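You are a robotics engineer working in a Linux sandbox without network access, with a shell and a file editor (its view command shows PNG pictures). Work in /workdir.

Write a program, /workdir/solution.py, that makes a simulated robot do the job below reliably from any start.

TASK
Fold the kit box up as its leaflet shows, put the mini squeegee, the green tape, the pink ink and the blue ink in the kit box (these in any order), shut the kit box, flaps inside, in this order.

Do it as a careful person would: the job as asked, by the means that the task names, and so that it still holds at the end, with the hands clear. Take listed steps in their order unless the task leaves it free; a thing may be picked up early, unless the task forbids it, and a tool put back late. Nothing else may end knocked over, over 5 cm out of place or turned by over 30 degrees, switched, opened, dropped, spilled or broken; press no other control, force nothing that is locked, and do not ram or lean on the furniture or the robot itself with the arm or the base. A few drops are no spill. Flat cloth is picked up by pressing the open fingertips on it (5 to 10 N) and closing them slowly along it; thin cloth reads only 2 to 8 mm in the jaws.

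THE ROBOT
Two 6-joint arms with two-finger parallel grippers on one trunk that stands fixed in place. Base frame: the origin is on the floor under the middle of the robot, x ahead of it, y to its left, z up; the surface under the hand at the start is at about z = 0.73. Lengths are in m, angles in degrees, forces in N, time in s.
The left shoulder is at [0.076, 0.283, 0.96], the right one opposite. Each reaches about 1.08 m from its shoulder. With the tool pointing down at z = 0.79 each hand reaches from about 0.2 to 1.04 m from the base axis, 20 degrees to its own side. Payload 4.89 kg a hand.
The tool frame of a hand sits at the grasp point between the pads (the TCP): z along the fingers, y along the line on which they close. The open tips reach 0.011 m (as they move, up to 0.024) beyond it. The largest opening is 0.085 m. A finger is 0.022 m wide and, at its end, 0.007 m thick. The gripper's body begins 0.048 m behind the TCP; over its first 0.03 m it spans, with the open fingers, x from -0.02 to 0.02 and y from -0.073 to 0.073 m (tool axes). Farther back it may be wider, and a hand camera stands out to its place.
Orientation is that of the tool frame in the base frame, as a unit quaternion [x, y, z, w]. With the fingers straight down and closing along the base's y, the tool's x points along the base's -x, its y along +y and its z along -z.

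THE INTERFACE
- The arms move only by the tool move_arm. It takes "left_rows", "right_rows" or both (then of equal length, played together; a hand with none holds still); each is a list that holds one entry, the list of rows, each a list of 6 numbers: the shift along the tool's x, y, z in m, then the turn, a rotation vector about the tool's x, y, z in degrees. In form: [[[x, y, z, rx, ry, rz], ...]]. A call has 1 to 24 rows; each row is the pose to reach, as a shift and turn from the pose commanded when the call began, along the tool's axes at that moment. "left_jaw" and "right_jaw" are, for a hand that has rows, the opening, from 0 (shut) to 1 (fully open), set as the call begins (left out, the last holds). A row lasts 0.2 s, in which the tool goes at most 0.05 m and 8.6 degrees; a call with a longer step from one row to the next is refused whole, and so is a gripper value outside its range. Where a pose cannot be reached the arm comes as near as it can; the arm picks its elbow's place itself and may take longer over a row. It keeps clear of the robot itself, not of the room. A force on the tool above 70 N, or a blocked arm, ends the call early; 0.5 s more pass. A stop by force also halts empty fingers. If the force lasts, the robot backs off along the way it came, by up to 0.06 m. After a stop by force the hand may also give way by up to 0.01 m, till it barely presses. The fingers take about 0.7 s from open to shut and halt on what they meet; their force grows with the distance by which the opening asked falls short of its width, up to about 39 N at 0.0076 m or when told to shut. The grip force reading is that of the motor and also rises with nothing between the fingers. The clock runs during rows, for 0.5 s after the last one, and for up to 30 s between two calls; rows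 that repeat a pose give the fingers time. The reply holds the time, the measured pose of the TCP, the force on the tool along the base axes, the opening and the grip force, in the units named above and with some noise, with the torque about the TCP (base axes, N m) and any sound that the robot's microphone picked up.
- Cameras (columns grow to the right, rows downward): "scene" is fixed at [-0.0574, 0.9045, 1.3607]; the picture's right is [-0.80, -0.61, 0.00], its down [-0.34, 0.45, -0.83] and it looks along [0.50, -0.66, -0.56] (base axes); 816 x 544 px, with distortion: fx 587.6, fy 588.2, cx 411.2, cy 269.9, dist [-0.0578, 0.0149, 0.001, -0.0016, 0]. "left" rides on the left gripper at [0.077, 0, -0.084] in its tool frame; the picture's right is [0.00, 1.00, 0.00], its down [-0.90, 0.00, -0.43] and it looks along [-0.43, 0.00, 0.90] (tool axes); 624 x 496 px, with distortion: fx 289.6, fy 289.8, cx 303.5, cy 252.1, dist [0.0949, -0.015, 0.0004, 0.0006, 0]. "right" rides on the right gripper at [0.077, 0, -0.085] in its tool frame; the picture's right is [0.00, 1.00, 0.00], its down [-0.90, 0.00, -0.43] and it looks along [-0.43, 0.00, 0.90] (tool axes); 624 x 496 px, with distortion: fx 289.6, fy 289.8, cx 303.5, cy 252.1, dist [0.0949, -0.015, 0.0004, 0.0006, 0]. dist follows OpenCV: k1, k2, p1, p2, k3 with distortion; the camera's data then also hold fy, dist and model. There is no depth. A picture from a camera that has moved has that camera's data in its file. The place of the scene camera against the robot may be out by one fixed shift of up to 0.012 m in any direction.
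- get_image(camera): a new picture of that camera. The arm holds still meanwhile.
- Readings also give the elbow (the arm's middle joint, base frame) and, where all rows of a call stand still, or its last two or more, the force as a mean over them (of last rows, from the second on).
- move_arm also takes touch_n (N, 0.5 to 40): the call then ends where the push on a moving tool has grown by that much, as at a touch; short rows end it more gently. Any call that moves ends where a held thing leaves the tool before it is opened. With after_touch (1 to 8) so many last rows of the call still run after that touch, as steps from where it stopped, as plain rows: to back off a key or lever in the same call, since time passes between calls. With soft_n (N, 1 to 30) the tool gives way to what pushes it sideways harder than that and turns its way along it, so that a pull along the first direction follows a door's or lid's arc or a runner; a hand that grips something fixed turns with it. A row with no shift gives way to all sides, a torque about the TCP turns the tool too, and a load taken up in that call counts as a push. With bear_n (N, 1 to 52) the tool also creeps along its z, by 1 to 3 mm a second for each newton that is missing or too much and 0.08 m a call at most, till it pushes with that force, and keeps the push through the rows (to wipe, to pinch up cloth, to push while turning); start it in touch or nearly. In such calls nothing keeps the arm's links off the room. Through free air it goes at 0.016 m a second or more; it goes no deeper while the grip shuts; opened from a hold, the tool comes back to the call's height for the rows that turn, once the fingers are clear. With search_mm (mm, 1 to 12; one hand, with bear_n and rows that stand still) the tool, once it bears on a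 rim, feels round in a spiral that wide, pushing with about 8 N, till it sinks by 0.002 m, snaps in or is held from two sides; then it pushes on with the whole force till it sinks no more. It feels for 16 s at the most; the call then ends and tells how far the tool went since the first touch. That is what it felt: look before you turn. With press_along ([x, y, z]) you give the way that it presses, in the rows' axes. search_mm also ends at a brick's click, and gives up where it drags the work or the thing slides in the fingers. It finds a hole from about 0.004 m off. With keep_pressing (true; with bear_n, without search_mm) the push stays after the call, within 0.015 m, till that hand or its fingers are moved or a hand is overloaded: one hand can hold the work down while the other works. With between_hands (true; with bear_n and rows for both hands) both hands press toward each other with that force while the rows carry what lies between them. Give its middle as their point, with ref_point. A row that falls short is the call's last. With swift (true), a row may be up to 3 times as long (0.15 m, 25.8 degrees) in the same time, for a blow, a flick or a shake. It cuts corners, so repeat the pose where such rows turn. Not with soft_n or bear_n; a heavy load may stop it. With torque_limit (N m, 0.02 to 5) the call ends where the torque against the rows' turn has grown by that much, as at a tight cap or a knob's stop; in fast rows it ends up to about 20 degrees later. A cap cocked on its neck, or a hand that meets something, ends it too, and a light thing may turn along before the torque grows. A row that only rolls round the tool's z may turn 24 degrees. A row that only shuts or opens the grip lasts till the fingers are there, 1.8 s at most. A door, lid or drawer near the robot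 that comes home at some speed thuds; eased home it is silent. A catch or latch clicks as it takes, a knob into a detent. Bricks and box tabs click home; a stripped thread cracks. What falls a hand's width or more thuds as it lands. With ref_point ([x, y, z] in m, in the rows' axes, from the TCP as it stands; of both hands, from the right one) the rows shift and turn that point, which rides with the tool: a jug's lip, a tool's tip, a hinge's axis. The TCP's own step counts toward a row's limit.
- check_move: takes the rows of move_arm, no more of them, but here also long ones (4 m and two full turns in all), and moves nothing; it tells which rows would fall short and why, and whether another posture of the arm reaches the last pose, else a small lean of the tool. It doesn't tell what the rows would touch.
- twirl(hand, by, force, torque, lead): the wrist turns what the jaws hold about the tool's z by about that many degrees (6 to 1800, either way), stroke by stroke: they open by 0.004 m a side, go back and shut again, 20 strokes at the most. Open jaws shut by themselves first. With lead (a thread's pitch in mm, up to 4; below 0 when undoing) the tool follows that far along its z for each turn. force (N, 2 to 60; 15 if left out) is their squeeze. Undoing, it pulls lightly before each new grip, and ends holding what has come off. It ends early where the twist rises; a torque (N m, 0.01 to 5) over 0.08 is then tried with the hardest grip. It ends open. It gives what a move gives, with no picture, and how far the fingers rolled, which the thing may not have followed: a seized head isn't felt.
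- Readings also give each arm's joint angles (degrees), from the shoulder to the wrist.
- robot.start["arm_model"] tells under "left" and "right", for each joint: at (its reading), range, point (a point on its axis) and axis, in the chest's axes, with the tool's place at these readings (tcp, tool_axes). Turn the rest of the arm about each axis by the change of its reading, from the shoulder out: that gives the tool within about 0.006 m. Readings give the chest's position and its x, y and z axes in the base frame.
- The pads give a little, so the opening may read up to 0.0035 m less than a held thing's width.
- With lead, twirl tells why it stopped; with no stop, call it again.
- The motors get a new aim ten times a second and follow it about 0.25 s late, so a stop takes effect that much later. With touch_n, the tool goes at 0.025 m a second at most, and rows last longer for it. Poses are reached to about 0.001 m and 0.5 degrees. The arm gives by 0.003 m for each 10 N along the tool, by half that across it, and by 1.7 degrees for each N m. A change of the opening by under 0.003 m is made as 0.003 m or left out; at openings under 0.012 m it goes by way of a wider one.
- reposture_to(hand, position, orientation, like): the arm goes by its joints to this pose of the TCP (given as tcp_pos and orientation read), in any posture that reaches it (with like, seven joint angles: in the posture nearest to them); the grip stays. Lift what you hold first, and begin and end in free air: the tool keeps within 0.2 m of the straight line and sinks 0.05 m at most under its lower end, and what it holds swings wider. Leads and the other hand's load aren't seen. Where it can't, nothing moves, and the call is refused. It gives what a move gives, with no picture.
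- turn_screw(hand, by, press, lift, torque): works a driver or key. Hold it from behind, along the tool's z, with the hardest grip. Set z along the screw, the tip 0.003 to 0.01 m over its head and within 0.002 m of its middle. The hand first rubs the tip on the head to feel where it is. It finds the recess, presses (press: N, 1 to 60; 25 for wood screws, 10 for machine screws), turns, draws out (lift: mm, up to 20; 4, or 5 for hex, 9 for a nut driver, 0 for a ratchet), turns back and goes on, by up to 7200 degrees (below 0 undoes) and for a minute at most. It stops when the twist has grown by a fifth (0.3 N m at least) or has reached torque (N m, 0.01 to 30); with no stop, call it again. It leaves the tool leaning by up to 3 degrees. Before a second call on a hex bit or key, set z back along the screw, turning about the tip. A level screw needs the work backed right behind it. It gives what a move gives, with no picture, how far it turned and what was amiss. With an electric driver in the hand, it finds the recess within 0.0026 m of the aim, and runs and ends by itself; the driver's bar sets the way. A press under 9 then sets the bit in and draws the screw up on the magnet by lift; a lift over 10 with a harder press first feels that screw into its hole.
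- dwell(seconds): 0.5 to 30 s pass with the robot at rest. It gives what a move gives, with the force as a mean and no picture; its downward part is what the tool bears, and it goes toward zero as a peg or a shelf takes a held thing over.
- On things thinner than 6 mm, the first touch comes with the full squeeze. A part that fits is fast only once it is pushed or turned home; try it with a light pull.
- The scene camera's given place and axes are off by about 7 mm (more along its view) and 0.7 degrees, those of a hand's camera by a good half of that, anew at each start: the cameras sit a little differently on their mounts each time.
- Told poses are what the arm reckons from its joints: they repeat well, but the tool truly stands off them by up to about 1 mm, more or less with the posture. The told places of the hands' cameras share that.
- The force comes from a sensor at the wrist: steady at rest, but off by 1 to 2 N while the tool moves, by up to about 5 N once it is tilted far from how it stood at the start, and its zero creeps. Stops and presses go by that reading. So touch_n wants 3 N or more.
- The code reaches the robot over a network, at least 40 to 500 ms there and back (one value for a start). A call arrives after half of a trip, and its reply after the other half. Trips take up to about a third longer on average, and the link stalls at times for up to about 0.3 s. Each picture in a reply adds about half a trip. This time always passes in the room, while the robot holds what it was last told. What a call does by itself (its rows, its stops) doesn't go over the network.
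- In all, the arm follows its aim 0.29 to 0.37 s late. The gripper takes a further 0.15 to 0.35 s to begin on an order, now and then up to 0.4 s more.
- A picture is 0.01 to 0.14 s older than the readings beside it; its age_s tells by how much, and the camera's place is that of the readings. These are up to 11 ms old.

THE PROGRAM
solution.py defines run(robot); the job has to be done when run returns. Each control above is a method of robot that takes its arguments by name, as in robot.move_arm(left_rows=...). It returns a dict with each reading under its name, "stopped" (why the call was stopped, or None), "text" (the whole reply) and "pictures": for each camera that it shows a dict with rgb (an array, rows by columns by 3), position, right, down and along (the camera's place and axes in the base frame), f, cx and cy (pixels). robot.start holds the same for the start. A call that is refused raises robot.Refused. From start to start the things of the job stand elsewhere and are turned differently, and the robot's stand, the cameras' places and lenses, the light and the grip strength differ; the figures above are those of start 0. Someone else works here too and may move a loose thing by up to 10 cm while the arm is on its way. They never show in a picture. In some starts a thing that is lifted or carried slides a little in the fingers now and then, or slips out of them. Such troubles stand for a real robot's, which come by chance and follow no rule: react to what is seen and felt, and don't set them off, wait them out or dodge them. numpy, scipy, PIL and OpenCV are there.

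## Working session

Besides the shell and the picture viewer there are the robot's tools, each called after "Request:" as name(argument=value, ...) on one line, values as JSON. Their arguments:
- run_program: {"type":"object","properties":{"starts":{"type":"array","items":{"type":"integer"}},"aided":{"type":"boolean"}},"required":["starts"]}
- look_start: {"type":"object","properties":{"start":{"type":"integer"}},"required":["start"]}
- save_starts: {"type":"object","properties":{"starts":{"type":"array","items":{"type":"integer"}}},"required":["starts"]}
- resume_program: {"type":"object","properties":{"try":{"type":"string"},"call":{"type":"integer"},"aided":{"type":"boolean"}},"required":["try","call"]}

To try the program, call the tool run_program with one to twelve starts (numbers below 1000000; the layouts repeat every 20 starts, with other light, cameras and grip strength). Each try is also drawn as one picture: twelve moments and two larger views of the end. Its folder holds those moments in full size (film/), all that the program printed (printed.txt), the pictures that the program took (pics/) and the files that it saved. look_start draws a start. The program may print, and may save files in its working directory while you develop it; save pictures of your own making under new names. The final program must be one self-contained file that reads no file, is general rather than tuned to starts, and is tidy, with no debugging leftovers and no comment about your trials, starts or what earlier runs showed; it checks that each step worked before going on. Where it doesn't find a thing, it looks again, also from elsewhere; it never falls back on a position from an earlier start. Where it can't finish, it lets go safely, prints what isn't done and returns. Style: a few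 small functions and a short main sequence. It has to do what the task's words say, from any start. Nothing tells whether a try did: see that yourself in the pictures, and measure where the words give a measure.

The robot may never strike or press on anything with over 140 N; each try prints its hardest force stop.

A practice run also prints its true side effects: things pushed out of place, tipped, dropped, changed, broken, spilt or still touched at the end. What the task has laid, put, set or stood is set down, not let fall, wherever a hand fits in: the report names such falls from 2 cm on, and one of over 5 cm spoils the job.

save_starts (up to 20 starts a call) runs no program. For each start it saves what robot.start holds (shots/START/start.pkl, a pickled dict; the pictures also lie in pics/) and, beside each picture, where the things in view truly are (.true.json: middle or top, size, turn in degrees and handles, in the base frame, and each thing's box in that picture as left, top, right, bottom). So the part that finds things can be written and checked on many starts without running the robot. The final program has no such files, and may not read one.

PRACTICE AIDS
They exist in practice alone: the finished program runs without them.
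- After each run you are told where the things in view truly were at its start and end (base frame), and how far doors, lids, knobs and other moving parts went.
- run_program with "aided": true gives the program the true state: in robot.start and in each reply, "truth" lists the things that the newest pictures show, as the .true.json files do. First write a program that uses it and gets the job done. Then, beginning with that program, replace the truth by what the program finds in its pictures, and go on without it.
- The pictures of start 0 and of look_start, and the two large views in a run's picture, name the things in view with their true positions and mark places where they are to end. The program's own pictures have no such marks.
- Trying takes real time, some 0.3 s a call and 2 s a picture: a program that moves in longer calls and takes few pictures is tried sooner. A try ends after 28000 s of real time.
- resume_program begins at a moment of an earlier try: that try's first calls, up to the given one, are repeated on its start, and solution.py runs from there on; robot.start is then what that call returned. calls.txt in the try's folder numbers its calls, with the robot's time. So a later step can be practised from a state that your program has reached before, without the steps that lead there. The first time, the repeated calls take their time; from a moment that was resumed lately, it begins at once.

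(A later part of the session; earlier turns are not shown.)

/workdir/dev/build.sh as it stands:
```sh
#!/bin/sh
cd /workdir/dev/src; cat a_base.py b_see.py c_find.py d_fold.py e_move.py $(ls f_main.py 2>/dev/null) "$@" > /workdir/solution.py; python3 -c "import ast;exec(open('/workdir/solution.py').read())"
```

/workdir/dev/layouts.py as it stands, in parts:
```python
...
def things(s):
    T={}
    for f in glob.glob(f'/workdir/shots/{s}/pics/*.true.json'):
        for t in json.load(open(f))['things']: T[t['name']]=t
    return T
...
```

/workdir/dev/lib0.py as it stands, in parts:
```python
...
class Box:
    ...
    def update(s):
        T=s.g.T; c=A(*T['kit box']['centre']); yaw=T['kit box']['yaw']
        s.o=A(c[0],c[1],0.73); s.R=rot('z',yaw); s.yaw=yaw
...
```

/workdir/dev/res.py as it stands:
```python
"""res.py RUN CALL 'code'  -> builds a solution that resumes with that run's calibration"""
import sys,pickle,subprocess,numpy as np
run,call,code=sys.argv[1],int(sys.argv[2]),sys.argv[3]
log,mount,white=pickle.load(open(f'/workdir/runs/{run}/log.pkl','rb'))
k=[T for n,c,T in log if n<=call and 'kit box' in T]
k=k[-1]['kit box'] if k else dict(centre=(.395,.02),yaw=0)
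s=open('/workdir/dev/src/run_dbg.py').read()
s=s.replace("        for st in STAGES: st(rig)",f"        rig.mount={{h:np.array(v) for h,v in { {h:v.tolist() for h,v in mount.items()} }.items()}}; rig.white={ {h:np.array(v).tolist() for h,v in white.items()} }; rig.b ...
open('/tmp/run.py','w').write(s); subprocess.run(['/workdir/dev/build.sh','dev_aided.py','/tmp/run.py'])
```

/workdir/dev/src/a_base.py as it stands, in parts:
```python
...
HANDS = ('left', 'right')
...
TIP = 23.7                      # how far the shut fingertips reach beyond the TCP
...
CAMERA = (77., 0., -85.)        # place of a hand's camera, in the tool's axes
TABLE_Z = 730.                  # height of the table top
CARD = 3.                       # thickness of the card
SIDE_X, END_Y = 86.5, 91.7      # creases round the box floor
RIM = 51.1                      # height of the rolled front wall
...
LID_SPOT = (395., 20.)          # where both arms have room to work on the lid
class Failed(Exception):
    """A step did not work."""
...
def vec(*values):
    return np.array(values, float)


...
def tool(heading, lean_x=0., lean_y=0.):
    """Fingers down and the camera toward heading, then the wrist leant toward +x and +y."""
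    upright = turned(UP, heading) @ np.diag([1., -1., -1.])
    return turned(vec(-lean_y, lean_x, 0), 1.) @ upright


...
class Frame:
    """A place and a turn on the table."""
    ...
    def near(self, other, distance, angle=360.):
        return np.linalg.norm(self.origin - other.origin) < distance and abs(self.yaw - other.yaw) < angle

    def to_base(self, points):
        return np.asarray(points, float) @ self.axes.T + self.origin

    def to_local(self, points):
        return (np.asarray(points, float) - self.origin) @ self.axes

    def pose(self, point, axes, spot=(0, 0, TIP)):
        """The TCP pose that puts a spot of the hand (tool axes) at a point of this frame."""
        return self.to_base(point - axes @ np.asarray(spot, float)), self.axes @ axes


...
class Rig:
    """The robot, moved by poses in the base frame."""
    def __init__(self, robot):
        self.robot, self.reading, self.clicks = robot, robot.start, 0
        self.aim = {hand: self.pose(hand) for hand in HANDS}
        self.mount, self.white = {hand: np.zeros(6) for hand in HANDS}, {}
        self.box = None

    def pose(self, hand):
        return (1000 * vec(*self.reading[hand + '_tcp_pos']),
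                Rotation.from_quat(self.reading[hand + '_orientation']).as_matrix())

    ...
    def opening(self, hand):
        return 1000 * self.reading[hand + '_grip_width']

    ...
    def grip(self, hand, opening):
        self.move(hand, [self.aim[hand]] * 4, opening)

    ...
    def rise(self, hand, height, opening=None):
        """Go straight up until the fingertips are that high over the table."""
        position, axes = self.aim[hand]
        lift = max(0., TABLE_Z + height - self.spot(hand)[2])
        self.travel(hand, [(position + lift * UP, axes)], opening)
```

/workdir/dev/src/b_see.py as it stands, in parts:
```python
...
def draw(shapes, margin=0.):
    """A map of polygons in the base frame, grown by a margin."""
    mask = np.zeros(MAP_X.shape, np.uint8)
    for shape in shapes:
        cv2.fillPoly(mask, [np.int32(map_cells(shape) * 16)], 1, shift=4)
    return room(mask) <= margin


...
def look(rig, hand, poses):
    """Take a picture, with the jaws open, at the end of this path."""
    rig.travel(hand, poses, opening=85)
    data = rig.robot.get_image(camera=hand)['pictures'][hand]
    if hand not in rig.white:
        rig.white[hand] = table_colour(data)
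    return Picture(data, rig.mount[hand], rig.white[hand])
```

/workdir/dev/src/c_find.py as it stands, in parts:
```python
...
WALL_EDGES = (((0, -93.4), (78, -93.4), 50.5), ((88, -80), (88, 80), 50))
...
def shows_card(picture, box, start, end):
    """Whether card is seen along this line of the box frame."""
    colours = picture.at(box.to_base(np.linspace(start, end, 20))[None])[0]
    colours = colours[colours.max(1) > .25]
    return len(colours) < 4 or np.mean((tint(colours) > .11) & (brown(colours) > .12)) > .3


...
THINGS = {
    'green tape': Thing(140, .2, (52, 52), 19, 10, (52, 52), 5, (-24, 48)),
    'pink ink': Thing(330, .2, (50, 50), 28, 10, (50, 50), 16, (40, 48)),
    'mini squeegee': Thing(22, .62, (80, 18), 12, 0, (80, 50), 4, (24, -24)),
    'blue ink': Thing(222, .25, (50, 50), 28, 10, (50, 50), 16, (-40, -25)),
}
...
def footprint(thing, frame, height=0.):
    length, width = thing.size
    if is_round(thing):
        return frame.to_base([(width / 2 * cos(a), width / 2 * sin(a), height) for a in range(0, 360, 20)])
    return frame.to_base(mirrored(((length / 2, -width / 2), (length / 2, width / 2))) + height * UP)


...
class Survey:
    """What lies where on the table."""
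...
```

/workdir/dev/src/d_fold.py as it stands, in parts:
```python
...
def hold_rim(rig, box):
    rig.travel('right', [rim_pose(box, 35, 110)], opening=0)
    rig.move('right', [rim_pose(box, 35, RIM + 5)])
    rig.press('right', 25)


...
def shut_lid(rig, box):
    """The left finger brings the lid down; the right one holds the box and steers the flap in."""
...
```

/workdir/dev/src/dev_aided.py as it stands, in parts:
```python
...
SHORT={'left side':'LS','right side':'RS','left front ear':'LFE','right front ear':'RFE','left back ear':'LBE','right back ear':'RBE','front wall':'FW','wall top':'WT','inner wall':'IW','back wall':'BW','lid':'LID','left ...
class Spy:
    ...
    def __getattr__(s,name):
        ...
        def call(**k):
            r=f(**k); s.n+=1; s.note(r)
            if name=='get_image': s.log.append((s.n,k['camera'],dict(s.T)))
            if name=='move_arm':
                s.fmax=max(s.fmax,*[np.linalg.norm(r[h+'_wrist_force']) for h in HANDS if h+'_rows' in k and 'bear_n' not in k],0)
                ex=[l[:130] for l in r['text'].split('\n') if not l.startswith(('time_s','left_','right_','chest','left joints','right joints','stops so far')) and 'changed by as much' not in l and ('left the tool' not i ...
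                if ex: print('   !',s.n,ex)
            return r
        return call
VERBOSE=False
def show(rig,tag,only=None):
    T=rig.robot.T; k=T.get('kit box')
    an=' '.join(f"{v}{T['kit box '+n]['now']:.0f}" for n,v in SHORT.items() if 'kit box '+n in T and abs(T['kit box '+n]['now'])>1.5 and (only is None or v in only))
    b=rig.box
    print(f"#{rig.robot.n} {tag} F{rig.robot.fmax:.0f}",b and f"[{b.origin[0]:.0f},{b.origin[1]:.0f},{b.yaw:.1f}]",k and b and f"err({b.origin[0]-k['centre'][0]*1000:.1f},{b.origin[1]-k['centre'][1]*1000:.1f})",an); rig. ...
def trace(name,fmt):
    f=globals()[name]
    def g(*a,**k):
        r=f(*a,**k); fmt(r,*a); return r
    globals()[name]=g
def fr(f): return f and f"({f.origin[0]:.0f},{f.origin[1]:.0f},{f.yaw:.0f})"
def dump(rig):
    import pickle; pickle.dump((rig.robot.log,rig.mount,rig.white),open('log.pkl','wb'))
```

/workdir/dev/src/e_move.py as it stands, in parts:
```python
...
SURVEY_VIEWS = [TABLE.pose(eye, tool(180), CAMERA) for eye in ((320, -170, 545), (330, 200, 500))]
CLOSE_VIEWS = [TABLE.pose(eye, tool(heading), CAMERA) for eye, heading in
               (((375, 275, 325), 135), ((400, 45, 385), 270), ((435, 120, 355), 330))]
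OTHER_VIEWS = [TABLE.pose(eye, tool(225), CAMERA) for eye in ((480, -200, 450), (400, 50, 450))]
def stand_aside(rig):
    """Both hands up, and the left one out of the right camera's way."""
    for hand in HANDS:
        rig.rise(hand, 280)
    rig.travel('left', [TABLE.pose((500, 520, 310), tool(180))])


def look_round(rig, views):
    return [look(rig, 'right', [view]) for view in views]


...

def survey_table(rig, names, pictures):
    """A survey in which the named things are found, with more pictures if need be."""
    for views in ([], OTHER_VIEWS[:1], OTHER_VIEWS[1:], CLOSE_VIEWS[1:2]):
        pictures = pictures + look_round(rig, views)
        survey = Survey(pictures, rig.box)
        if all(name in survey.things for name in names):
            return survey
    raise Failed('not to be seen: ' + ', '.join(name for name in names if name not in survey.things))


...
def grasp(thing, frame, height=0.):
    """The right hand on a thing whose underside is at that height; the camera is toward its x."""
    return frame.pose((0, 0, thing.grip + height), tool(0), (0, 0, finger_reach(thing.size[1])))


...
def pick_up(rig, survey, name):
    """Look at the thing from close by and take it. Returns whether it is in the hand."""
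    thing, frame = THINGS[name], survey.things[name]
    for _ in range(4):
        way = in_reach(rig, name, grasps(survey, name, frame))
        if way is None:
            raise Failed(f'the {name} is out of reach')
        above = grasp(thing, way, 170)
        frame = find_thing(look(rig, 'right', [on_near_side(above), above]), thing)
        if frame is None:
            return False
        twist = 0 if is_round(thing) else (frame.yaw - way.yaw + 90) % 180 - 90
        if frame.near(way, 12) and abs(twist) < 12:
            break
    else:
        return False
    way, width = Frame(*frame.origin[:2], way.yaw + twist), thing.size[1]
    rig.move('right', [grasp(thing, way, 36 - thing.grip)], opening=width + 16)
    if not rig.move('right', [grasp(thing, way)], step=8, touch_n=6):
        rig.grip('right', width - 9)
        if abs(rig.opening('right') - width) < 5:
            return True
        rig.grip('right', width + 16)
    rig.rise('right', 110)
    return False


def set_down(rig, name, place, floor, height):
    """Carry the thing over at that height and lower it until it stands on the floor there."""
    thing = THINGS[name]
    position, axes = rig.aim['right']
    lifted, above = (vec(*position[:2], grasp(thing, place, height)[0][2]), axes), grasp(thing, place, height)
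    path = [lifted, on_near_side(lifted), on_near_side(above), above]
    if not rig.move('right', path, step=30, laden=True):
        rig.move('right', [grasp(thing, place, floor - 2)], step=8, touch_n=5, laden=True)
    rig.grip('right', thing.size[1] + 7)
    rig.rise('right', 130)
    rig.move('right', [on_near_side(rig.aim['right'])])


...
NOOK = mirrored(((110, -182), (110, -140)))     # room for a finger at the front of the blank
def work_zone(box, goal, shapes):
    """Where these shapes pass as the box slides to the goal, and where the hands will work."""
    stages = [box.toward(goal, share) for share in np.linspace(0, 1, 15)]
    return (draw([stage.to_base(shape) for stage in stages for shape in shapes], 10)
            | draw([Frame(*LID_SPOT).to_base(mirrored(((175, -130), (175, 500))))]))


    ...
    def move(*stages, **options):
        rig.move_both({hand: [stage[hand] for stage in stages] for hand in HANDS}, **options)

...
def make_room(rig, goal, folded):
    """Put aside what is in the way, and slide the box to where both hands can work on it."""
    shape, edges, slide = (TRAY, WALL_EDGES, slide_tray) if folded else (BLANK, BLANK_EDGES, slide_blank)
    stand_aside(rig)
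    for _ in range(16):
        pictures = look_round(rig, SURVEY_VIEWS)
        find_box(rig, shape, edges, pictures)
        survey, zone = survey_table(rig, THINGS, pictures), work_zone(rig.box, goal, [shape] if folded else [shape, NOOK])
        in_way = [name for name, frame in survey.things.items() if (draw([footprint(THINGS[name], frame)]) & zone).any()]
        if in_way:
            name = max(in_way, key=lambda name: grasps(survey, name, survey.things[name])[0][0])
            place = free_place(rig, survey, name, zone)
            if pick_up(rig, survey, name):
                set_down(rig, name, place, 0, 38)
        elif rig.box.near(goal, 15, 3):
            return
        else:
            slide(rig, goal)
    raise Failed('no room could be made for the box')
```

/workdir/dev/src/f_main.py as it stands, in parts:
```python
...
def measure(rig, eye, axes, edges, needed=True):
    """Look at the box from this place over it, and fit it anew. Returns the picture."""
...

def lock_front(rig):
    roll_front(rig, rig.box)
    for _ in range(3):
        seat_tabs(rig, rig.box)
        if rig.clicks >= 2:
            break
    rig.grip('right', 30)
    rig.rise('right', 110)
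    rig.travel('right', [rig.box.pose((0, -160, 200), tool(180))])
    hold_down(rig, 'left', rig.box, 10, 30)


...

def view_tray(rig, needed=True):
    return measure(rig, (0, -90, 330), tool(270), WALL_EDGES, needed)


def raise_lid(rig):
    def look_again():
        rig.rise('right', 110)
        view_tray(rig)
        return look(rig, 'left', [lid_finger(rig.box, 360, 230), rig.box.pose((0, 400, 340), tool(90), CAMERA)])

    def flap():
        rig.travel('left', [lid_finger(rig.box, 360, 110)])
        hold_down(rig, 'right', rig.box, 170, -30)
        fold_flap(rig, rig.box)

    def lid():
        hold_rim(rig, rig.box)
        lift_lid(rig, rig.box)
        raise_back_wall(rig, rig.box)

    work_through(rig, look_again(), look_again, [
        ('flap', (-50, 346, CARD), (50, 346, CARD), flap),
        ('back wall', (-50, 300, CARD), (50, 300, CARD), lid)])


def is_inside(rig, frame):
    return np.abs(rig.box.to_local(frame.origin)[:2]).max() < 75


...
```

View /workdir/runs/049_start26/film.png

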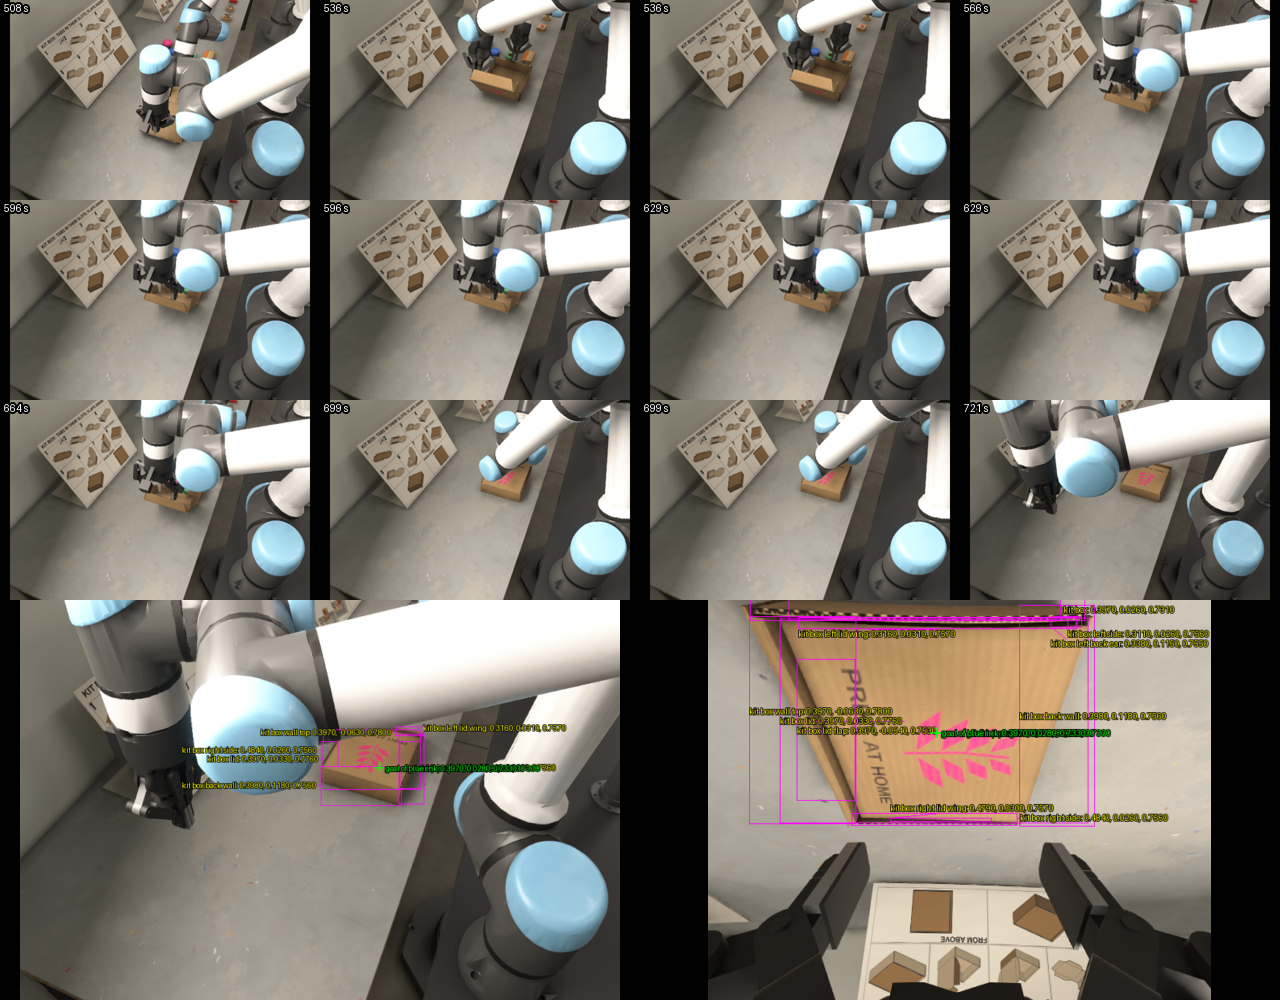

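```bash
cd /workdir/dev/src; python3 - <<'E'
def sub(f,a,b,n=1):
    s=open(f).read(); assert s.count(a)>=1,(f,a); open(f,'w').write(s.replace(a,b) if n==0 else s.replace(a,b,n))
sub('a_base.py',"        self.box = None\n","        self.box, self.laden = None, False\n")
sub('e_move.py','''def survey_table(rig, names, pictures):
    """A survey in which the named things are found, with more pictures if need be."""
    for views in ([], OTHER_VIEWS[:1], OTHER_VIEWS[1:], CLOSE_VIEWS[1:2]):
        pictures = pictures + look_round(rig, views)
        survey = Survey(pictures, rig.box)
        if all(name in survey.things for name in names):
            return survey
    raise Failed('not to be seen: ' + ', '.join(name for name in names if name not in survey.things))
''','''def survey_table(rig, pictures):
    """A survey from these pictures, and from more of them while a thing is missing."""
    for views in ([], OTHER_VIEWS[:1], OTHER_VIEWS[1:], CLOSE_VIEWS[1:2]):
        pictures = pictures + look_round(rig, views)
        survey = Survey(pictures, rig.box)
        if len(survey.things) == len(THINGS):
            break
    return survey


def is_inside(box, frame):
    return np.abs(box.to_local(frame.origin)[:2]).max() < SIDE_X
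''')
sub('e_move.py','''    way, width = Frame(*frame.origin[:2], way.yaw + twist), thing.size[1]
    rig.move('right', [grasp(thing, way, 36 - thing.grip)], opening=width + 16)
    if not rig.move('right', [grasp(thing, way)], step=8, touch_n=6):
        rig.grip('right', width - 9)
        if abs(rig.opening('right') - width) < 5:
            return True
''','''    way, width = Frame(*frame.origin[:2], way.yaw + twist), thing.size[1]
    floor, clear = (CARD, RIM + 12) if is_inside(rig.box, way) else (0, 36)
    rig.move('right', [grasp(thing, way, clear - thing.grip)], opening=width + 16)
    if not rig.move('right', [grasp(thing, way, floor)], step=8, touch_n=6):
        rig.grip('right', width - 9)
        rig.laden = abs(rig.opening('right') - width) < 5
        if rig.laden:
            return True
''')
sub('e_move.py','''    rig.grip('right', thing.size[1] + 7)
''','''    rig.grip('right', thing.size[1] + 7)
    rig.laden = False
''')
sub('e_move.py','''        survey, zone = survey_table(rig, THINGS, pictures), work_zone(rig.box, goal, [shape] if folded else [shape, NOOK])
        in_way = [name for name, frame in survey.things.items() if (draw([footprint(THINGS[name], frame)]) & zone).any()]
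''','''        survey = survey_table(rig, pictures)
        zone = work_zone(rig.box, goal, [shape] if folded else [shape, NOOK])
        in_way = [name for name, frame in survey.things.items()
                  if (draw([footprint(THINGS[name], frame)]) & zone).any()
                  and not (folded and is_inside(rig.box, frame))]
''')
s=open('f_main.py').read()
i=s.index('def view_tray'); j=s.index('def raise_lid'); k=s.index('def is_inside')
s=s[:i]+'''def view_tray(rig):
    """Measure the box; if it has strayed, find it and bring it back first."""
    view = ((0, -90, 330), tool(270), WALL_EDGES)
    try:
        picture = measure(rig, *view)
        if rig.box.near(Frame(*LID_SPOT), 30, 6):
            return picture
    except Failed:
        pass
    make_room(rig, Frame(*LID_SPOT), folded=True)
    return measure(rig, *view)


'''+s[j:k]+'''def place_in(box, name):
    return Frame(*box.to_base((*THINGS[name].place, 0))[:2], box.yaw + 270)


def is_packed(box, name, frame):
    """Whether the thing lies at its place, clear of where the wings and the flap go."""
    corners = box.to_local(footprint(THINGS[name], frame))
    return frame.near(place_in(box, name), 14) and np.abs(corners[:, :2]).max() < 80


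def pack(rig):
    for _ in range(12):
        survey = survey_table(rig, [view_tray(rig)] + look_round(rig, SURVEY_VIEWS[:1]))
        left = [name for name, frame in survey.things.items() if not is_packed(rig.box, name, frame)]
        if not left:
            break
        name = max(left, key=lambda name: is_inside(rig.box, survey.things[name]))
        if pick_up(rig, survey, name):
            set_down(rig, name, place_in(rig.box, name), CARD, 63)
    missing = left + [name for name in THINGS if name not in survey.things]
    if missing:
        raise Failed('not in the box: ' + ', '.join(missing))


def shut(rig):
    view_tray(rig)
    hold_rim(rig, rig.box)
    shut_lid(rig, rig.box)
    stand_aside(rig)
    measure(rig, (0, -90, 330), tool(270), WALL_EDGES, needed=False)
    picture = look(rig, 'right', [rig.box.pose((-110, 20, 220), tool(180, -18), CAMERA)])
    if (shows_card(picture, rig.box, (94, -75, RIM + 1), (94, -30, RIM + 1))
            or shows_card(picture, rig.box, (-50, -99, RIM + 1), (50, -99, RIM + 1))):
        raise Failed('the lid is not down')
    rig.rise('right', 280)


STAGES = (('find the box', calibrate), ('fold the front', fold_front), ('fold the back', fold_back),
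          ('raise the lid', raise_lid), ('put the things in', pack), ('shut the box', shut))


def let_go(rig):
    """Set down what is in the hand, loosen both grips and lift the hands clear."""
    for hand in HANDS:
        try:
            position, axes = rig.aim[hand] = rig.pose(hand)
            if rig.laden and hand == 'right':
                rig.move(hand, [(vec(*position[:2], TABLE_Z + TIP), axes)], step=8, touch_n=5, laden=True)
                rig.laden = False
            rig.grip(hand, min(85, rig.opening(hand) + 14))
            rig.rise(hand, 200)
        except (Failed, rig.robot.Refused) as trouble:
            print(f'The {hand} hand could not get clear: {trouble}')


def attempt(rig, what, stage):
    for _ in range(3):
        try:
            stage(rig)
            return True
        except (Failed, rig.robot.Refused) as trouble:
            print(f'Could not {what}: {trouble}')
            let_go(rig)
    return False


def run(robot):
    rig = Rig(robot)
    for done, (what, stage) in enumerate(STAGES):
        if not attempt(rig, what, stage):
            print('Not done:', ', '.join(what for what, _ in STAGES[done:]))
            return
    print('The kit box is folded, packed and shut.')
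'''
s=s.replace("def lock_front(rig):\n    roll_front","def lock_front(rig):\n    rig.clicks = 0\n    roll_front")
open('f_main.py','w').write(s)
sub('run_dbg.py',"""        for st in STAGES: st(rig)
""","""        for w,st in STAGES:
            if not attempt(rig,w,st): break
""")
s=open('../res.py').read()
s=s.replace('s.replace("        for st in STAGES: st(rig)",','s.replace("        for w,st in STAGES:\\n            if not attempt(rig,w,st): break\\n",')
open('../res.py','w').write(s)
E
cat > run_dbg.py <<'E'
LAST={}; OUT=[]
def ch(rig):
    T=rig.robot.T; now={v:round(T['kit box '+n]['now']) for n,v in SHORT.items() if 'kit box '+n in T}
    o=[v for v in now if abs(now[v]-LAST.get(v,0))>3]; LAST.update({v:now[v] for v in o}); return o
trace('find_box',lambda r,rig,*a:show(rig,'box',()))
trace('measure',lambda r,rig,*a:show(rig,'m',ch(rig)))
trace('pick_up',lambda r,rig,s,n:log(' pick',rig.robot.n,n,fr(s.things[n]),r,'w%.1f'%rig.opening('right'),loud=not r))
trace('set_down',lambda r,rig,n,p,*a:log(' set',fr(p)))
trace('lock_front',lambda r,rig:log(' clicks',rig.clicks,loud=rig.clicks!=2))
def go(rig,first=0,last=9):
    for w,st in STAGES[first:last]:
        if not attempt(rig,w,st): break
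def run(robot):
    rig=Rig(Spy(robot))
    try:
        go(rig)
    except Failed as e: print('FAILED',e)
    finally:
        show(rig,'end',loud=True); dump(rig)
E
python3 - <<'E'
s=open('/workdir/dev/src/dev_aided.py').read()
s=s.replace("if ex: print('   !',s.n,ex)","if ex: log('   !',s.n,ex,loud=any('stopped' in l and 'touch' not in l or 'thud' in l for l in ex))")
s=s.replace("VERBOSE=False\n","""VERBOSE=False; LOUD=False; LINES=[]
def log(*a,loud=False):
    LINES.append(' '.join(map(str,a)))
    if loud or LOUD: print(LINES[-1])
""")
s=s.replace("def show(rig,tag,only=None):","def show(rig,tag,only=None,loud=False):").replace("    print(f\"#{rig","    log(f\"#{rig").replace(",an); rig",",an,loud=loud); rig")
s=s.replace("open('log.pkl','wb'))","open('log.pkl','wb')); open('log.txt','w').write('\\n'.join(LINES)+'\\n')")
s=s.replace(" and ('left the tool' not in l or VERBOSE)","")
s=s.replace("'stopped' in l and 'touch' not in l or","'stopped' in l and 'touch' not in l and 'left the tool' not in l or")
open('/workdir/dev/src/dev_aided.py','w').write(s)
s=open('/workdir/dev/res.py').read()
s=s.replace('s.replace("        for w,st in STAGES:\\n            if not attempt(rig,w,st): break\\n",','s.replace("        go(rig)\\n",')
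open('/workdir/dev/res.py','w').write(s)
E
cat dev_aided.py | sed -n 8,36p; cat ../res.py | tail -3; ../build.sh dev_aided.py run_dbg.py
```

```text
    def note(s,r):
        for t in r.get('truth',[]): s.T[t['name']]=t
    def __getattr__(s,name):
        f=getattr(s.r,name)
        def call(**k):
            r=f(**k); s.n+=1; s.note(r)
            if name=='get_image': s.log.append((s.n,k['camera'],dict(s.T)))
            if name=='move_arm':
                s.fmax=max(s.fmax,*[np.linalg.norm(r[h+'_wrist_force']) for h in HANDS if h+'_rows' in k and 'bear_n' not in k],0)
                ex=[l[:130] for l in r['text'].split('\n') if not l.startswith(('time_s','left_','right_','chest','left joints','right joints','stops so far')) and 'changed by as much' not in l]
                if ex: log('   !',s.n,ex,loud=any('stopped' in l and 'touch' not in l and 'left the tool' not in l or 'thud' in l for l in ex))
            return r
        return call
VERBOSE=False; LOUD=False; LINES=[]
def log(*a,loud=False):
    LINES.append(' '.join(map(str,a)))
    if loud or LOUD: print(LINES[-1])
def show(rig,tag,only=None,loud=False):
    T=rig.robot.T; k=T.get('kit box')
    an=' '.join(f"{v}{T['kit box '+n]['now']:.0f}" for n,v in SHORT.items() if 'kit box '+n in T and abs(T['kit box '+n]['now'])>1.5 and (only is None or v in only))
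    b=rig.box
    log(f"#{rig.robot.n} {tag} F{rig.robot.fmax:.0f}",b and f"[{b.origin[0]:.0f},{b.origin[1]:.0f},{b.yaw:.1f}]",k and b and f"err({b.origin[0]-k['centre'][0]*1000:.1f},{b.origin[1]-k['centre'][1]*1000:.1f})",an,loud=loud); rig.robot.fmax=0
def trace(name,fmt):
    f=globals()[name]
    def g(*a,**k):
        r=f(*a,**k); fmt(r,*a); return r
    globals()[name]=g
def fr(f): return f and f"({f.origin[0]:.0f},{f.origin[1]:.0f},{f.yaw:.0f})"
def dump(rig):
s=open('/workdir/dev/src/run_dbg.py').read()
s=s.replace("        go(rig)\n",f"        rig.mount={{h:np.array(v) for h,v in { {h:v.tolist() for h,v in mount.items()} }.items()}}; rig.white={ {h:np.array(v).tolist() for h,v in white.items()} }; rig.box=Frame({k['centre'][0]*1000},{k['centre'][1]*1000},{k['yaw']}); rig.robot.n={call}\n"+''.join('        '+l+'\n' for l in code.split('\n')))
open('/tmp/run.py','w').write(s); subprocess.run(['/workdir/dev/build.sh','dev_aided.py','/tmp/run.py'])
```

Request:
run_program(starts=[20,21,22,23], aided=true)

```text
start 20: the program ran to its end; ended at 745 s after 349 calls; force stops 0; side effects: none; picture: runs/050_start20/film.png
truly, at the start (base frame, m): kit box middle [0.509, 0.303, 0.731], turned 7.0 degrees; mini squeegee middle [0.4, 0.052, 0.739], turned 3.0 degrees; kit box inside top [0.509, 0.305, 0.733], turned 7.0 degrees; pink ink middle [0.477, -0.145, 0.744], turned 95.0 degrees; blue ink middle [0.64, -0.037, 0.744], turned 37.0 degrees; kit box right back ear middle [0.604, 0.431, 0.731], turned to 0.0 degrees (shut 90.0, open 0.0); kit box back wall middle [0.495, 0.418, 0.731], turned to -0.0 degrees (shut 90.0, open 0.0); kit box right lid wing middle [0.58, 0.543, 0.731], turned to 0.0 degrees (shut 90.0, open 0.0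); kit box right side middle [0.619, 0.317, 0.731], turned to 0.0 degrees (shut 90.0, open 0.0); kit box lid middle [0.481, 0.527, 0.731], turned to 0.0 degrees (shut 90.0, open 0.0); box leaflet middle [0.789, 0.256, 0.863], turned -94.0 degrees; letter i block middle [0.555, -0.3, 0.742], turned -110.0 degrees; kit box left back ear middle [0.385, 0.403, 0.731], turned to 0.0 degrees (shut 90.0, open 0.0); kit box left lid wing middle [0.38, 0.518, 0.731], turned to 0.0 degrees (shut 90.0, open 0.0); kit box lid flap middle [0.467, 0.632, 0.731], turned to 0.0 degrees (shut 90.0, open 0.0); kit box right front ear middle [0.634, 0.2, 0.731], turned to -0.0 degrees (shut 90.0, open 0.0)
truly, at the end (base frame, m): kit box middle [0.4, 0.026, 0.731], turned -1.0 degrees; mini squeegee middle [0.423, 0.003, 0.742], turned 89.0 degrees; kit box inside top [0.4, 0.028, 0.733], turned -1.0 degrees; pink ink middle [0.441, 0.073, 0.747], turned 110.0 degrees; kit box lid middle [0.4, 0.033, 0.777], turned to 94.2 degrees (shut 90.0, open 0.0); kit box wall top middle [0.399, -0.063, 0.78], turned to 86.3 degrees (shut 90.0, open 0.0); kit box left lid wing middle [0.319, 0.031, 0.758], turned to 93.6 degrees (shut 90.0, open 0.0); kit box back wall middle [0.4, 0.118, 0.756], turned to 87.5 degrees (shut 90.0, open 0.0); kit box left side middle [0.314, 0.027, 0.756], turned to 91.2 degrees (shut 90.0, open 0.0); kit box right lid wing middle [0.481, 0.029, 0.758], turned to 90.5 degrees (shut 90.0, open 0.0); kit box left back ear middle [0.341, 0.115, 0.755], turned to 89.5 degrees (shut 90.0, open 0.0); kit box right side middle [0.486, 0.025, 0.756], turned to 91.3 degrees (shut 90.0, open 0.0); kit box right back ear middle [0.459, 0.114, 0.755], turned to 89.8 degrees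 (shut 90.0, open 0.0); kit box lid flap middle [0.399, -0.054, 0.755], turned to 85.2 degrees (shut 90.0, open 0.0); kit box inner wall middle [0.399, -0.059, 0.756], turned to 93.2 degrees (shut 90.0, open 0.0); kit box front wall middle [0.399, -0.066, 0.756], turned to 89.4 degrees (shut 90.0, open 0.0)
truly, parts that move: kit box right back ear turns from 90 (shut) to 0 (open) degrees: 0 at the start, -17.3 to 162.1 on the way, 89.8 at the end; kit box back wall turns from 90 (shut) to 0 (open) degrees: -0 at the start, -2.2 to 87.5 on the way, 87.5 at the end; kit box right lid wing turns from 90 (shut) to 0 (open) degrees: 0 at the start, 0 to 163.1 on the way, 90.5 at the end; kit box right side turns from 90 (shut) to 0 (open) degrees: 0 at the start, 0 to 142.4 on the way, 91.3 at the end; kit box lid turns from 90 (shut) to 0 (open) degrees: 0 at the start, -1.5 to 94.2 on the way, 94.2 at the end; kit box left back ear turns from 90 (shut) to 0 (open) degrees: 0 at the start, -13 to 163.9 on the way, 89.5 at the end; kit box left lid wing turns from 90 (shut) to 0 (open) degrees: 0 at the start, 0 to 160 on the way, 93.6 at the end; kit box lid flap turns from 90 (shut) to 0 (open) degrees: 0 at the start, 0 to 107.2 on the way, 85.2 at the end
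#349 end F1 [399,25,-0.7] err(-0.6,-1.1) LS91 RS91 LFE90 RFE90 LBE90 RBE90 FW89 WT86 IW93 BW88 LID94 LW94 RW90 FL85

start 21: the program ran to its end; ended at 148 s after 72 calls; force stops 3, the hardest at 70 N; side effects: none; picture: runs/050_start21/film.png
truly, at the start (base frame, m): kit box middle [0.319, 0.099, 0.731], turned -1.0 degrees; mini squeegee middle [0.568, -0.101, 0.739], turned 3.0 degrees; kit box inside top [0.319, 0.101, 0.733], turned -1.0 degrees; green tape middle [0.467, -0.246, 0.739], turned -12.0 degrees; pink ink middle [0.384, -0.263, 0.744], turned -50.0 degrees; blue ink middle [0.348, -0.146, 0.744], turned -158.0 degrees; box leaflet middle [0.683, 0.251, 0.863], turned -87.0 degrees; type leaflet middle [0.714, -0.61, 0.863], turned -90.0 degrees; letter i block middle [0.505, -0.35, 0.742], turned -110.0 degrees; kit box right back ear middle [0.431, 0.213, 0.731], turned to 0.0 degrees (shut 90.0, open 0.0); kit box right lid wing middle [0.423, 0.327, 0.731], turned to 0.0 degrees (shut 90.0, open 0.0); kit box right side middle [0.43, 0.097, 0.731], turned to 0.0 degrees (shut 90.0, open 0.0); letter p block middle [0.395, -0.355, 0.742], turned -78.0 degrees
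truly, at the end (base frame, m): kit box middle [0.331, 0.104, 0.732], turned 1.0 degrees; mini squeegee middle [0.621, -0.102, 0.739], turned 90.0 degrees; kit box inside top [0.331, 0.106, 0.733], turned 1.0 degrees; blue ink middle [0.348, -0.146, 0.744], turned -158.0 degrees; kit box left front ear middle [0.222, -0.015, 0.732], turned to -0.0 degrees (shut 90.0, open 0.0); kit box lid flap middle [0.325, 0.436, 0.731], turned to -0.0 degrees (shut 90.0, open 0.0); kit box inner wall middle [0.333, -0.066, 0.732], turned to 0.2 degrees (shut 90.0, open 0.0); kit box wall top middle [0.333, -0.039, 0.732], turned to -0.1 degrees (shut 90.0, open 0.0); kit box front wall middle [0.333, -0.011, 0.732], turned to -0.0 degrees (shut 90.0, open 0.0); kit box right lid wing middle [0.427, 0.335, 0.731], turned to 0.0 degrees (shut 90.0, open 0.0); kit box lid middle [0.327, 0.331, 0.731], turned to 0.0 degrees (shut 90.0, open 0.0); kit box left side middle [0.22, 0.102, 0.732], turned to 0.0 degrees (shut 90.0, open 0.0); kit box left lid wing middle [0.226, 0.332, 0.731], turned to 0.0 degrees (shut 90.0, open 0.0); kit box right front ear middle [0.443, -0.011, 0.732], turned to 0.0 degrees (shut 90.0, open 0.0); kit box right back ear middle [0.439, 0.221, 0.732], turned to 0.0 degrees (shut 90.0, open 0.0); kit box back wall middle [0.329, 0.22, 0.731], turned to 0.0 degrees (shut 90.0, open 0.0)
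truly, parts that move: kit box right back ear turns from 90 (shut) to 0 (open) degrees: 0 at the start, 0 to 0 on the way, 0 at the end; kit box right lid wing turns from 90 (shut) to 0 (open) degrees: 0 at the start, 0 to 0 on the way, 0 at the end; kit box right side turns from 90 (shut) to 0 (open) degrees: 0 at the start, 0 to 0 on the way, -0 at the end; kit box lid flap turns from 90 (shut) to 0 (open) degrees: 0 at the start, 0 to 0 on the way, -0 at the end; kit box lid turns from 90 (shut) to 0 (open) degrees: 0 at the start, 0 to 0 on the way, 0 at the end; kit box back wall turns from 90 (shut) to 0 (open) degrees: -0 at the start, -0 to -0 on the way, 0 at the end; kit box left back ear turns from 90 (shut) to 0 (open) degrees: 0 at the start, 0 to 0 on the way, 0 at the end; kit box left lid wing turns from 90 (shut) to 0 (open) degrees: 0 at the start, 0 to 0 on the way, 0 at the end
   ! 39 ['stopped in row 4 (right hand): the force on the tool passed its limit at 70 N (the readings are from after the stop); the commande']
Could not fold the front: a hand was stopped: stopped in row 4 (right hand): the force on the tool passed its limit at 70 N (the readings are from after the stop); the commanded pose is now the measured one
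   ! 54 ['stopped in row 3 (right hand): the force on the tool passed its limit at 70 N (the readings are from after the stop); the commande']
Could not fold the front: a hand was stopped: stopped in row 3 (right hand): the force on the tool passed its limit at 70 N (the readings are from after the stop); the commanded pose is now the measured one
   ! 68 ['stopped in row 4 (right hand): the force on the tool passed its limit at 70 N (the readings are from after the stop); the commande']
Could not fold the front: a hand was stopped: stopped in row 4 (right hand): the force on the tool passed its limit at 70 N (the readings are from after the stop); the commanded pose is now the measured one
#72 end F2 [328,103,0.2] err(-3.2,-0.7)

start 22: the program ran to its end; ended at 698 s after 334 calls; force stops 0; side effects: none; picture: runs/050_start22/film.png
truly, at the start (base frame, m): kit box middle [0.511, 0.113, 0.731], turned -7.0 degrees; mini squeegee middle [0.566, -0.229, 0.739], turned -43.0 degrees; kit box inside top [0.511, 0.114, 0.733], turned -7.0 degrees; green tape middle [0.467, -0.24, 0.739], turned -103.0 degrees; pink ink middle [0.553, -0.32, 0.744], turned -2.0 degrees; blue ink middle [0.384, -0.219, 0.744], turned -11.0 degrees; letter i block middle [0.605, -0.45, 0.742], turned -110.0 degrees; letter p block middle [0.495, -0.455, 0.742], turned -78.0 degrees; kit box right side middle [0.62, 0.099, 0.731], turned to 0.0 degrees (shut 90.0, open 0.0); kit box front wall middle [0.496, -0.002, 0.731], turned to -0.0 degrees (shut 90.0, open 0.0); kit box right front ear middle [0.606, -0.018, 0.731], turned to -0.0 degrees (shut 90.0, open 0.0); kit box wall top middle [0.493, -0.029, 0.731], turned to -0.0 degrees (shut 90.0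, open 0.0); type leaflet middle [0.814, -0.71, 0.863], turned -90.0 degrees; kit box inner wall middle [0.49, -0.056, 0.731], turned to 0.0 degrees (shut 90.0, open 0.0); box leaflet middle [0.827, 0.088, 0.863], turned -77.0 degrees; kit box back wall middle [0.525, 0.227, 0.731], turned to -0.0 degrees (shut 90.0, open 0.0)
truly, at the end (base frame, m): kit box middle [0.399, 0.025, 0.731], turned 0.0 degrees; mini squeegee middle [0.424, 0.001, 0.742], turned -90.0 degrees; kit box inside top [0.399, 0.027, 0.733], turned 0.0 degrees; green tape middle [0.375, 0.072, 0.742], turned -74.0 degrees; blue ink middle [0.359, 0.0, 0.747], turned 19.0 degrees; kit box lid middle [0.399, 0.032, 0.778], turned to 93.7 degrees (shut 90.0, open 0.0); kit box wall top middle [0.399, -0.064, 0.78], turned to 85.6 degrees (shut 90.0, open 0.0); kit box left lid wing middle [0.318, 0.029, 0.759], turned to 94.3 degrees (shut 90.0, open 0.0); kit box back wall middle [0.398, 0.118, 0.756], turned to 87.5 degrees (shut 90.0, open 0.0); kit box left side middle [0.313, 0.025, 0.756], turned to 91.3 degrees (shut 90.0, open 0.0); kit box right lid wing middle [0.481, 0.029, 0.759], turned to 90.1 degrees (shut 90.0, open 0.0); kit box left back ear middle [0.339, 0.113, 0.755], turned to 89.5 degrees (shut 90.0, open 0.0); kit box right side middle [0.485, 0.025, 0.756], turned to 89.9 degrees (shut 90.0, open 0.0); kit box lid flap middle [0.399, -0.055, 0.756], turned to 85.8 degrees (shut 90.0, open 0.0); kit box right back ear middle [0.458, 0.113, 0.755], turned to 89.5 degrees (shut 90.0, open 0.0); kit box inner wall middle [0.399, -0.06, 0.756], turned to 93.7 degrees (shut 90.0, open 0.0)
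truly, parts that move: kit box right side turns from 90 (shut) to 0 (open) degrees: 0 at the start, 0 to 141.5 on the way, 89.9 at the end; kit box front wall turns from 90 (shut) to 0 (open) degrees: -0 at the start, -0.1 to 91.7 on the way, 89.4 at the end; kit box right front ear turns from 90 (shut) to 0 (open) degrees: -0 at the start, -14.6 to 157.2 on the way, 89.6 at the end; kit box wall top turns from 90 (shut) to 0 (open) degrees: -0 at the start, -0 to 91.1 on the way, 85.6 at the end; kit box inner wall turns from 90 (shut) to 0 (open) degrees: 0 at the start, 0 to 147.1 on the way, 93.7 at the end; kit box back wall turns from 90 (shut) to 0 (open) degrees: -0 at the start, -2 to 87.5 on the way, 87.5 at the end; kit box right back ear turns from 90 (shut) to 0 (open) degrees: 0 at the start, -14.5 to 162.4 on the way, 89.5 at the end; kit box lid flap turns from 90 (shut) to 0 (open) degrees: 0 at the start, 0 to 105.5 on the way, 85.8 at the end
#334 end F1 [399,24,-0.0] err(0.1,-1.1) LS91 RS90 LFE90 RFE90 LBE90 RBE90 FW89 WT86 IW94 BW88 LID94 LW94 RW90 FL86

start 23: the program ran to its end; ended at 769 s after 364 calls; force stops 0; side effects: none; picture: runs/050_start23/film.png
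truly, at the start (base frame, m): kit box middle [0.437, 0.188, 0.731], turned -19.0 degrees; mini squeegee middle [0.564, -0.048, 0.739], turned 64.0 degrees; kit box inside top [0.437, 0.19, 0.733], turned -19.0 degrees; green tape middle [0.438, -0.178, 0.739], turned 157.0 degrees; pink ink middle [0.269, -0.033, 0.744], turned 142.0 degrees; blue ink middle [0.276, -0.203, 0.744], turned -75.0 degrees; kit box right back ear middle [0.579, 0.261, 0.731], turned to 0.0 degrees (shut 90.0, open 0.0); box leaflet middle [0.745, 0.13, 0.863], turned -87.0 degrees; kit box back wall middle [0.475, 0.297, 0.731], turned to -0.0 degrees (shut 90.0, open 0.0); kit box right side middle [0.541, 0.152, 0.731], turned to 0.0 degrees (shut 90.0, open 0.0); kit box right lid wing middle [0.607, 0.372, 0.731], turned to 0.0 degrees (shut 90.0, open 0.0); kit box lid middle [0.511, 0.402, 0.731], turned to 0.0 degrees (shut 90.0, open 0.0); letter i block middle [0.505, -0.35, 0.742], turned -110.0 degrees; kit box left back ear middle [0.37, 0.333, 0.731], turned to 0.0 degrees (shut 90.0, open 0.0); kit box right front ear middle [0.503, 0.041, 0.731], turned to -0.0 degrees (shut 90.0, open 0.0); kit box left side middle [0.332, 0.224, 0.731], turned to 0.0 degrees (shut 90.0, open 0.0)
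truly, at the end (base frame, m): kit box middle [0.398, 0.026, 0.731], turned 0.0 degrees; mini squeegee middle [0.421, 0.002, 0.742], turned 90.0 degrees; kit box inside top [0.398, 0.027, 0.733], turned 0.0 degrees; green tape middle [0.374, 0.073, 0.742], turned -173.0 degrees; pink ink middle [0.438, 0.072, 0.747], turned 171.0 degrees; blue ink middle [0.357, 0.0, 0.747], turned -61.0 degrees; kit box lid middle [0.398, 0.033, 0.778], turned to 93.8 degrees (shut 90.0, open 0.0); kit box wall top middle [0.398, -0.063, 0.78], turned to 85.6 degrees (shut 90.0, open 0.0); kit box left lid wing middle [0.317, 0.03, 0.759], turned to 92.2 degrees (shut 90.0, open 0.0); kit box back wall middle [0.398, 0.118, 0.756], turned to 87.5 degrees (shut 90.0, open 0.0); kit box left side middle [0.311, 0.026, 0.756], turned to 90.4 degrees (shut 90.0, open 0.0); kit box right lid wing middle [0.48, 0.03, 0.759], turned to 90.2 degrees (shut 90.0, open 0.0); kit box left back ear middle [0.339, 0.114, 0.755], turned to 89.4 degrees (shut 90.0, open 0.0); kit box lid flap middle [0.398, -0.055, 0.756], turned to 85.3 degrees (shut 90.0, open 0.0); kit box right side middle [0.484, 0.026, 0.756], turned to 91.1 degrees (shut 90.0, open 0.0); kit box right back ear middle [0.457, 0.114, 0.755], turned to 89.6 degrees (shut 90.0, open 0.0)
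truly, parts that move: kit box right back ear turns from 90 (shut) to 0 (open) degrees: 0 at the start, -14 to 162.4 on the way, 89.6 at the end; kit box back wall turns from 90 (shut) to 0 (open) degrees: -0 at the start, -1.9 to 87.5 on the way, 87.5 at the end; kit box right side turns from 90 (shut) to 0 (open) degrees: 0 at the start, 0 to 141.3 on the way, 91.1 at the end; kit box right lid wing turns from 90 (shut) to 0 (open) degrees: 0 at the start, 0 to 160.3 on the way, 90.2 at the end; kit box lid turns from 90 (shut) to 0 (open) degrees: 0 at the start, -1.2 to 93.9 on the way, 93.8 at the end; kit box left back ear turns from 90 (shut) to 0 (open) degrees: 0 at the start, -11.4 to 161.4 on the way, 89.4 at the end; kit box right front ear turns from 90 (shut) to 0 (open) degrees: -0 at the start, -14.1 to 156.1 on the way, 89.6 at the end; kit box left side turns from 90 (shut) to 0 (open) degrees: 0 at the start, 0 to 140 on the way, 90.4 at the end
#364 end F1 [397,25,-0.1] err(-1.3,-1.0) LS90 RS91 LFE90 RFE90 LBE89 RBE90 FW89 WT86 IW94 BW88 LID94 LW92 RW90 FL85
```

```bash
cd /workdir; cat runs/050_start21/log.txt | cut -c1-200; sed -n 30,42p runs/050_start21/calls.txt; ls runs/050_start21/pics/*.png | head -40 | xargs -n1 basename | tr '\n' ' '
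```

```text
#13 box F1 [319,99,-1.0] err(-0.1,-0.5) 
#20 box F2 [319,99,-0.9] err(0.0,-0.5) 
 pick 27 mini squeegee (568,-102,0) True w50.0
 set (620,-102,270)
#36 box F2 [319,98,-1.0] err(-0.3,-0.5) 
   ! 39 ['stopped in row 4 (right hand): the force on the tool passed its limit at 70 N (the readings are from after the stop); the commande']
#50 box F2 [320,99,-0.8] err(-0.1,-0.5) 
   ! 54 ['stopped in row 3 (right hand): the force on the tool passed its limit at 70 N (the readings are from after the stop); the commande']
#65 box F8 [328,103,0.2] err(-0.2,-0.7) 
   ! 68 ['stopped in row 4 (right hand): the force on the tool passed its limit at 70 N (the readings are from after the stop); the commande']
#72 end F2 [328,103,0.2] err(-3.2,-0.7) 
30 55.0 s move_arm
31 56.8 s move_arm
32 58.4 s move_arm
33 62.0 s move_arm
34 62.0 s get_image
35 65.0 s move_arm
36 65.0 s get_image
37 70.6 s move_arm
38 74.3 s move_arm
39 75.9 s move_arm
40 77.8 s move_arm
41 80.0 s move_arm
42 82.1 s move_arm
000_left.png 000_right.png 000_scene.png 006_right.png 009_right.png 011_right.png 014_right.png 016_right.png 023_right.png 025_right.png 030_right.png 043_right.png 046_right.png 063_right.png 065_right.png 082_right.png 085_right.png 
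```

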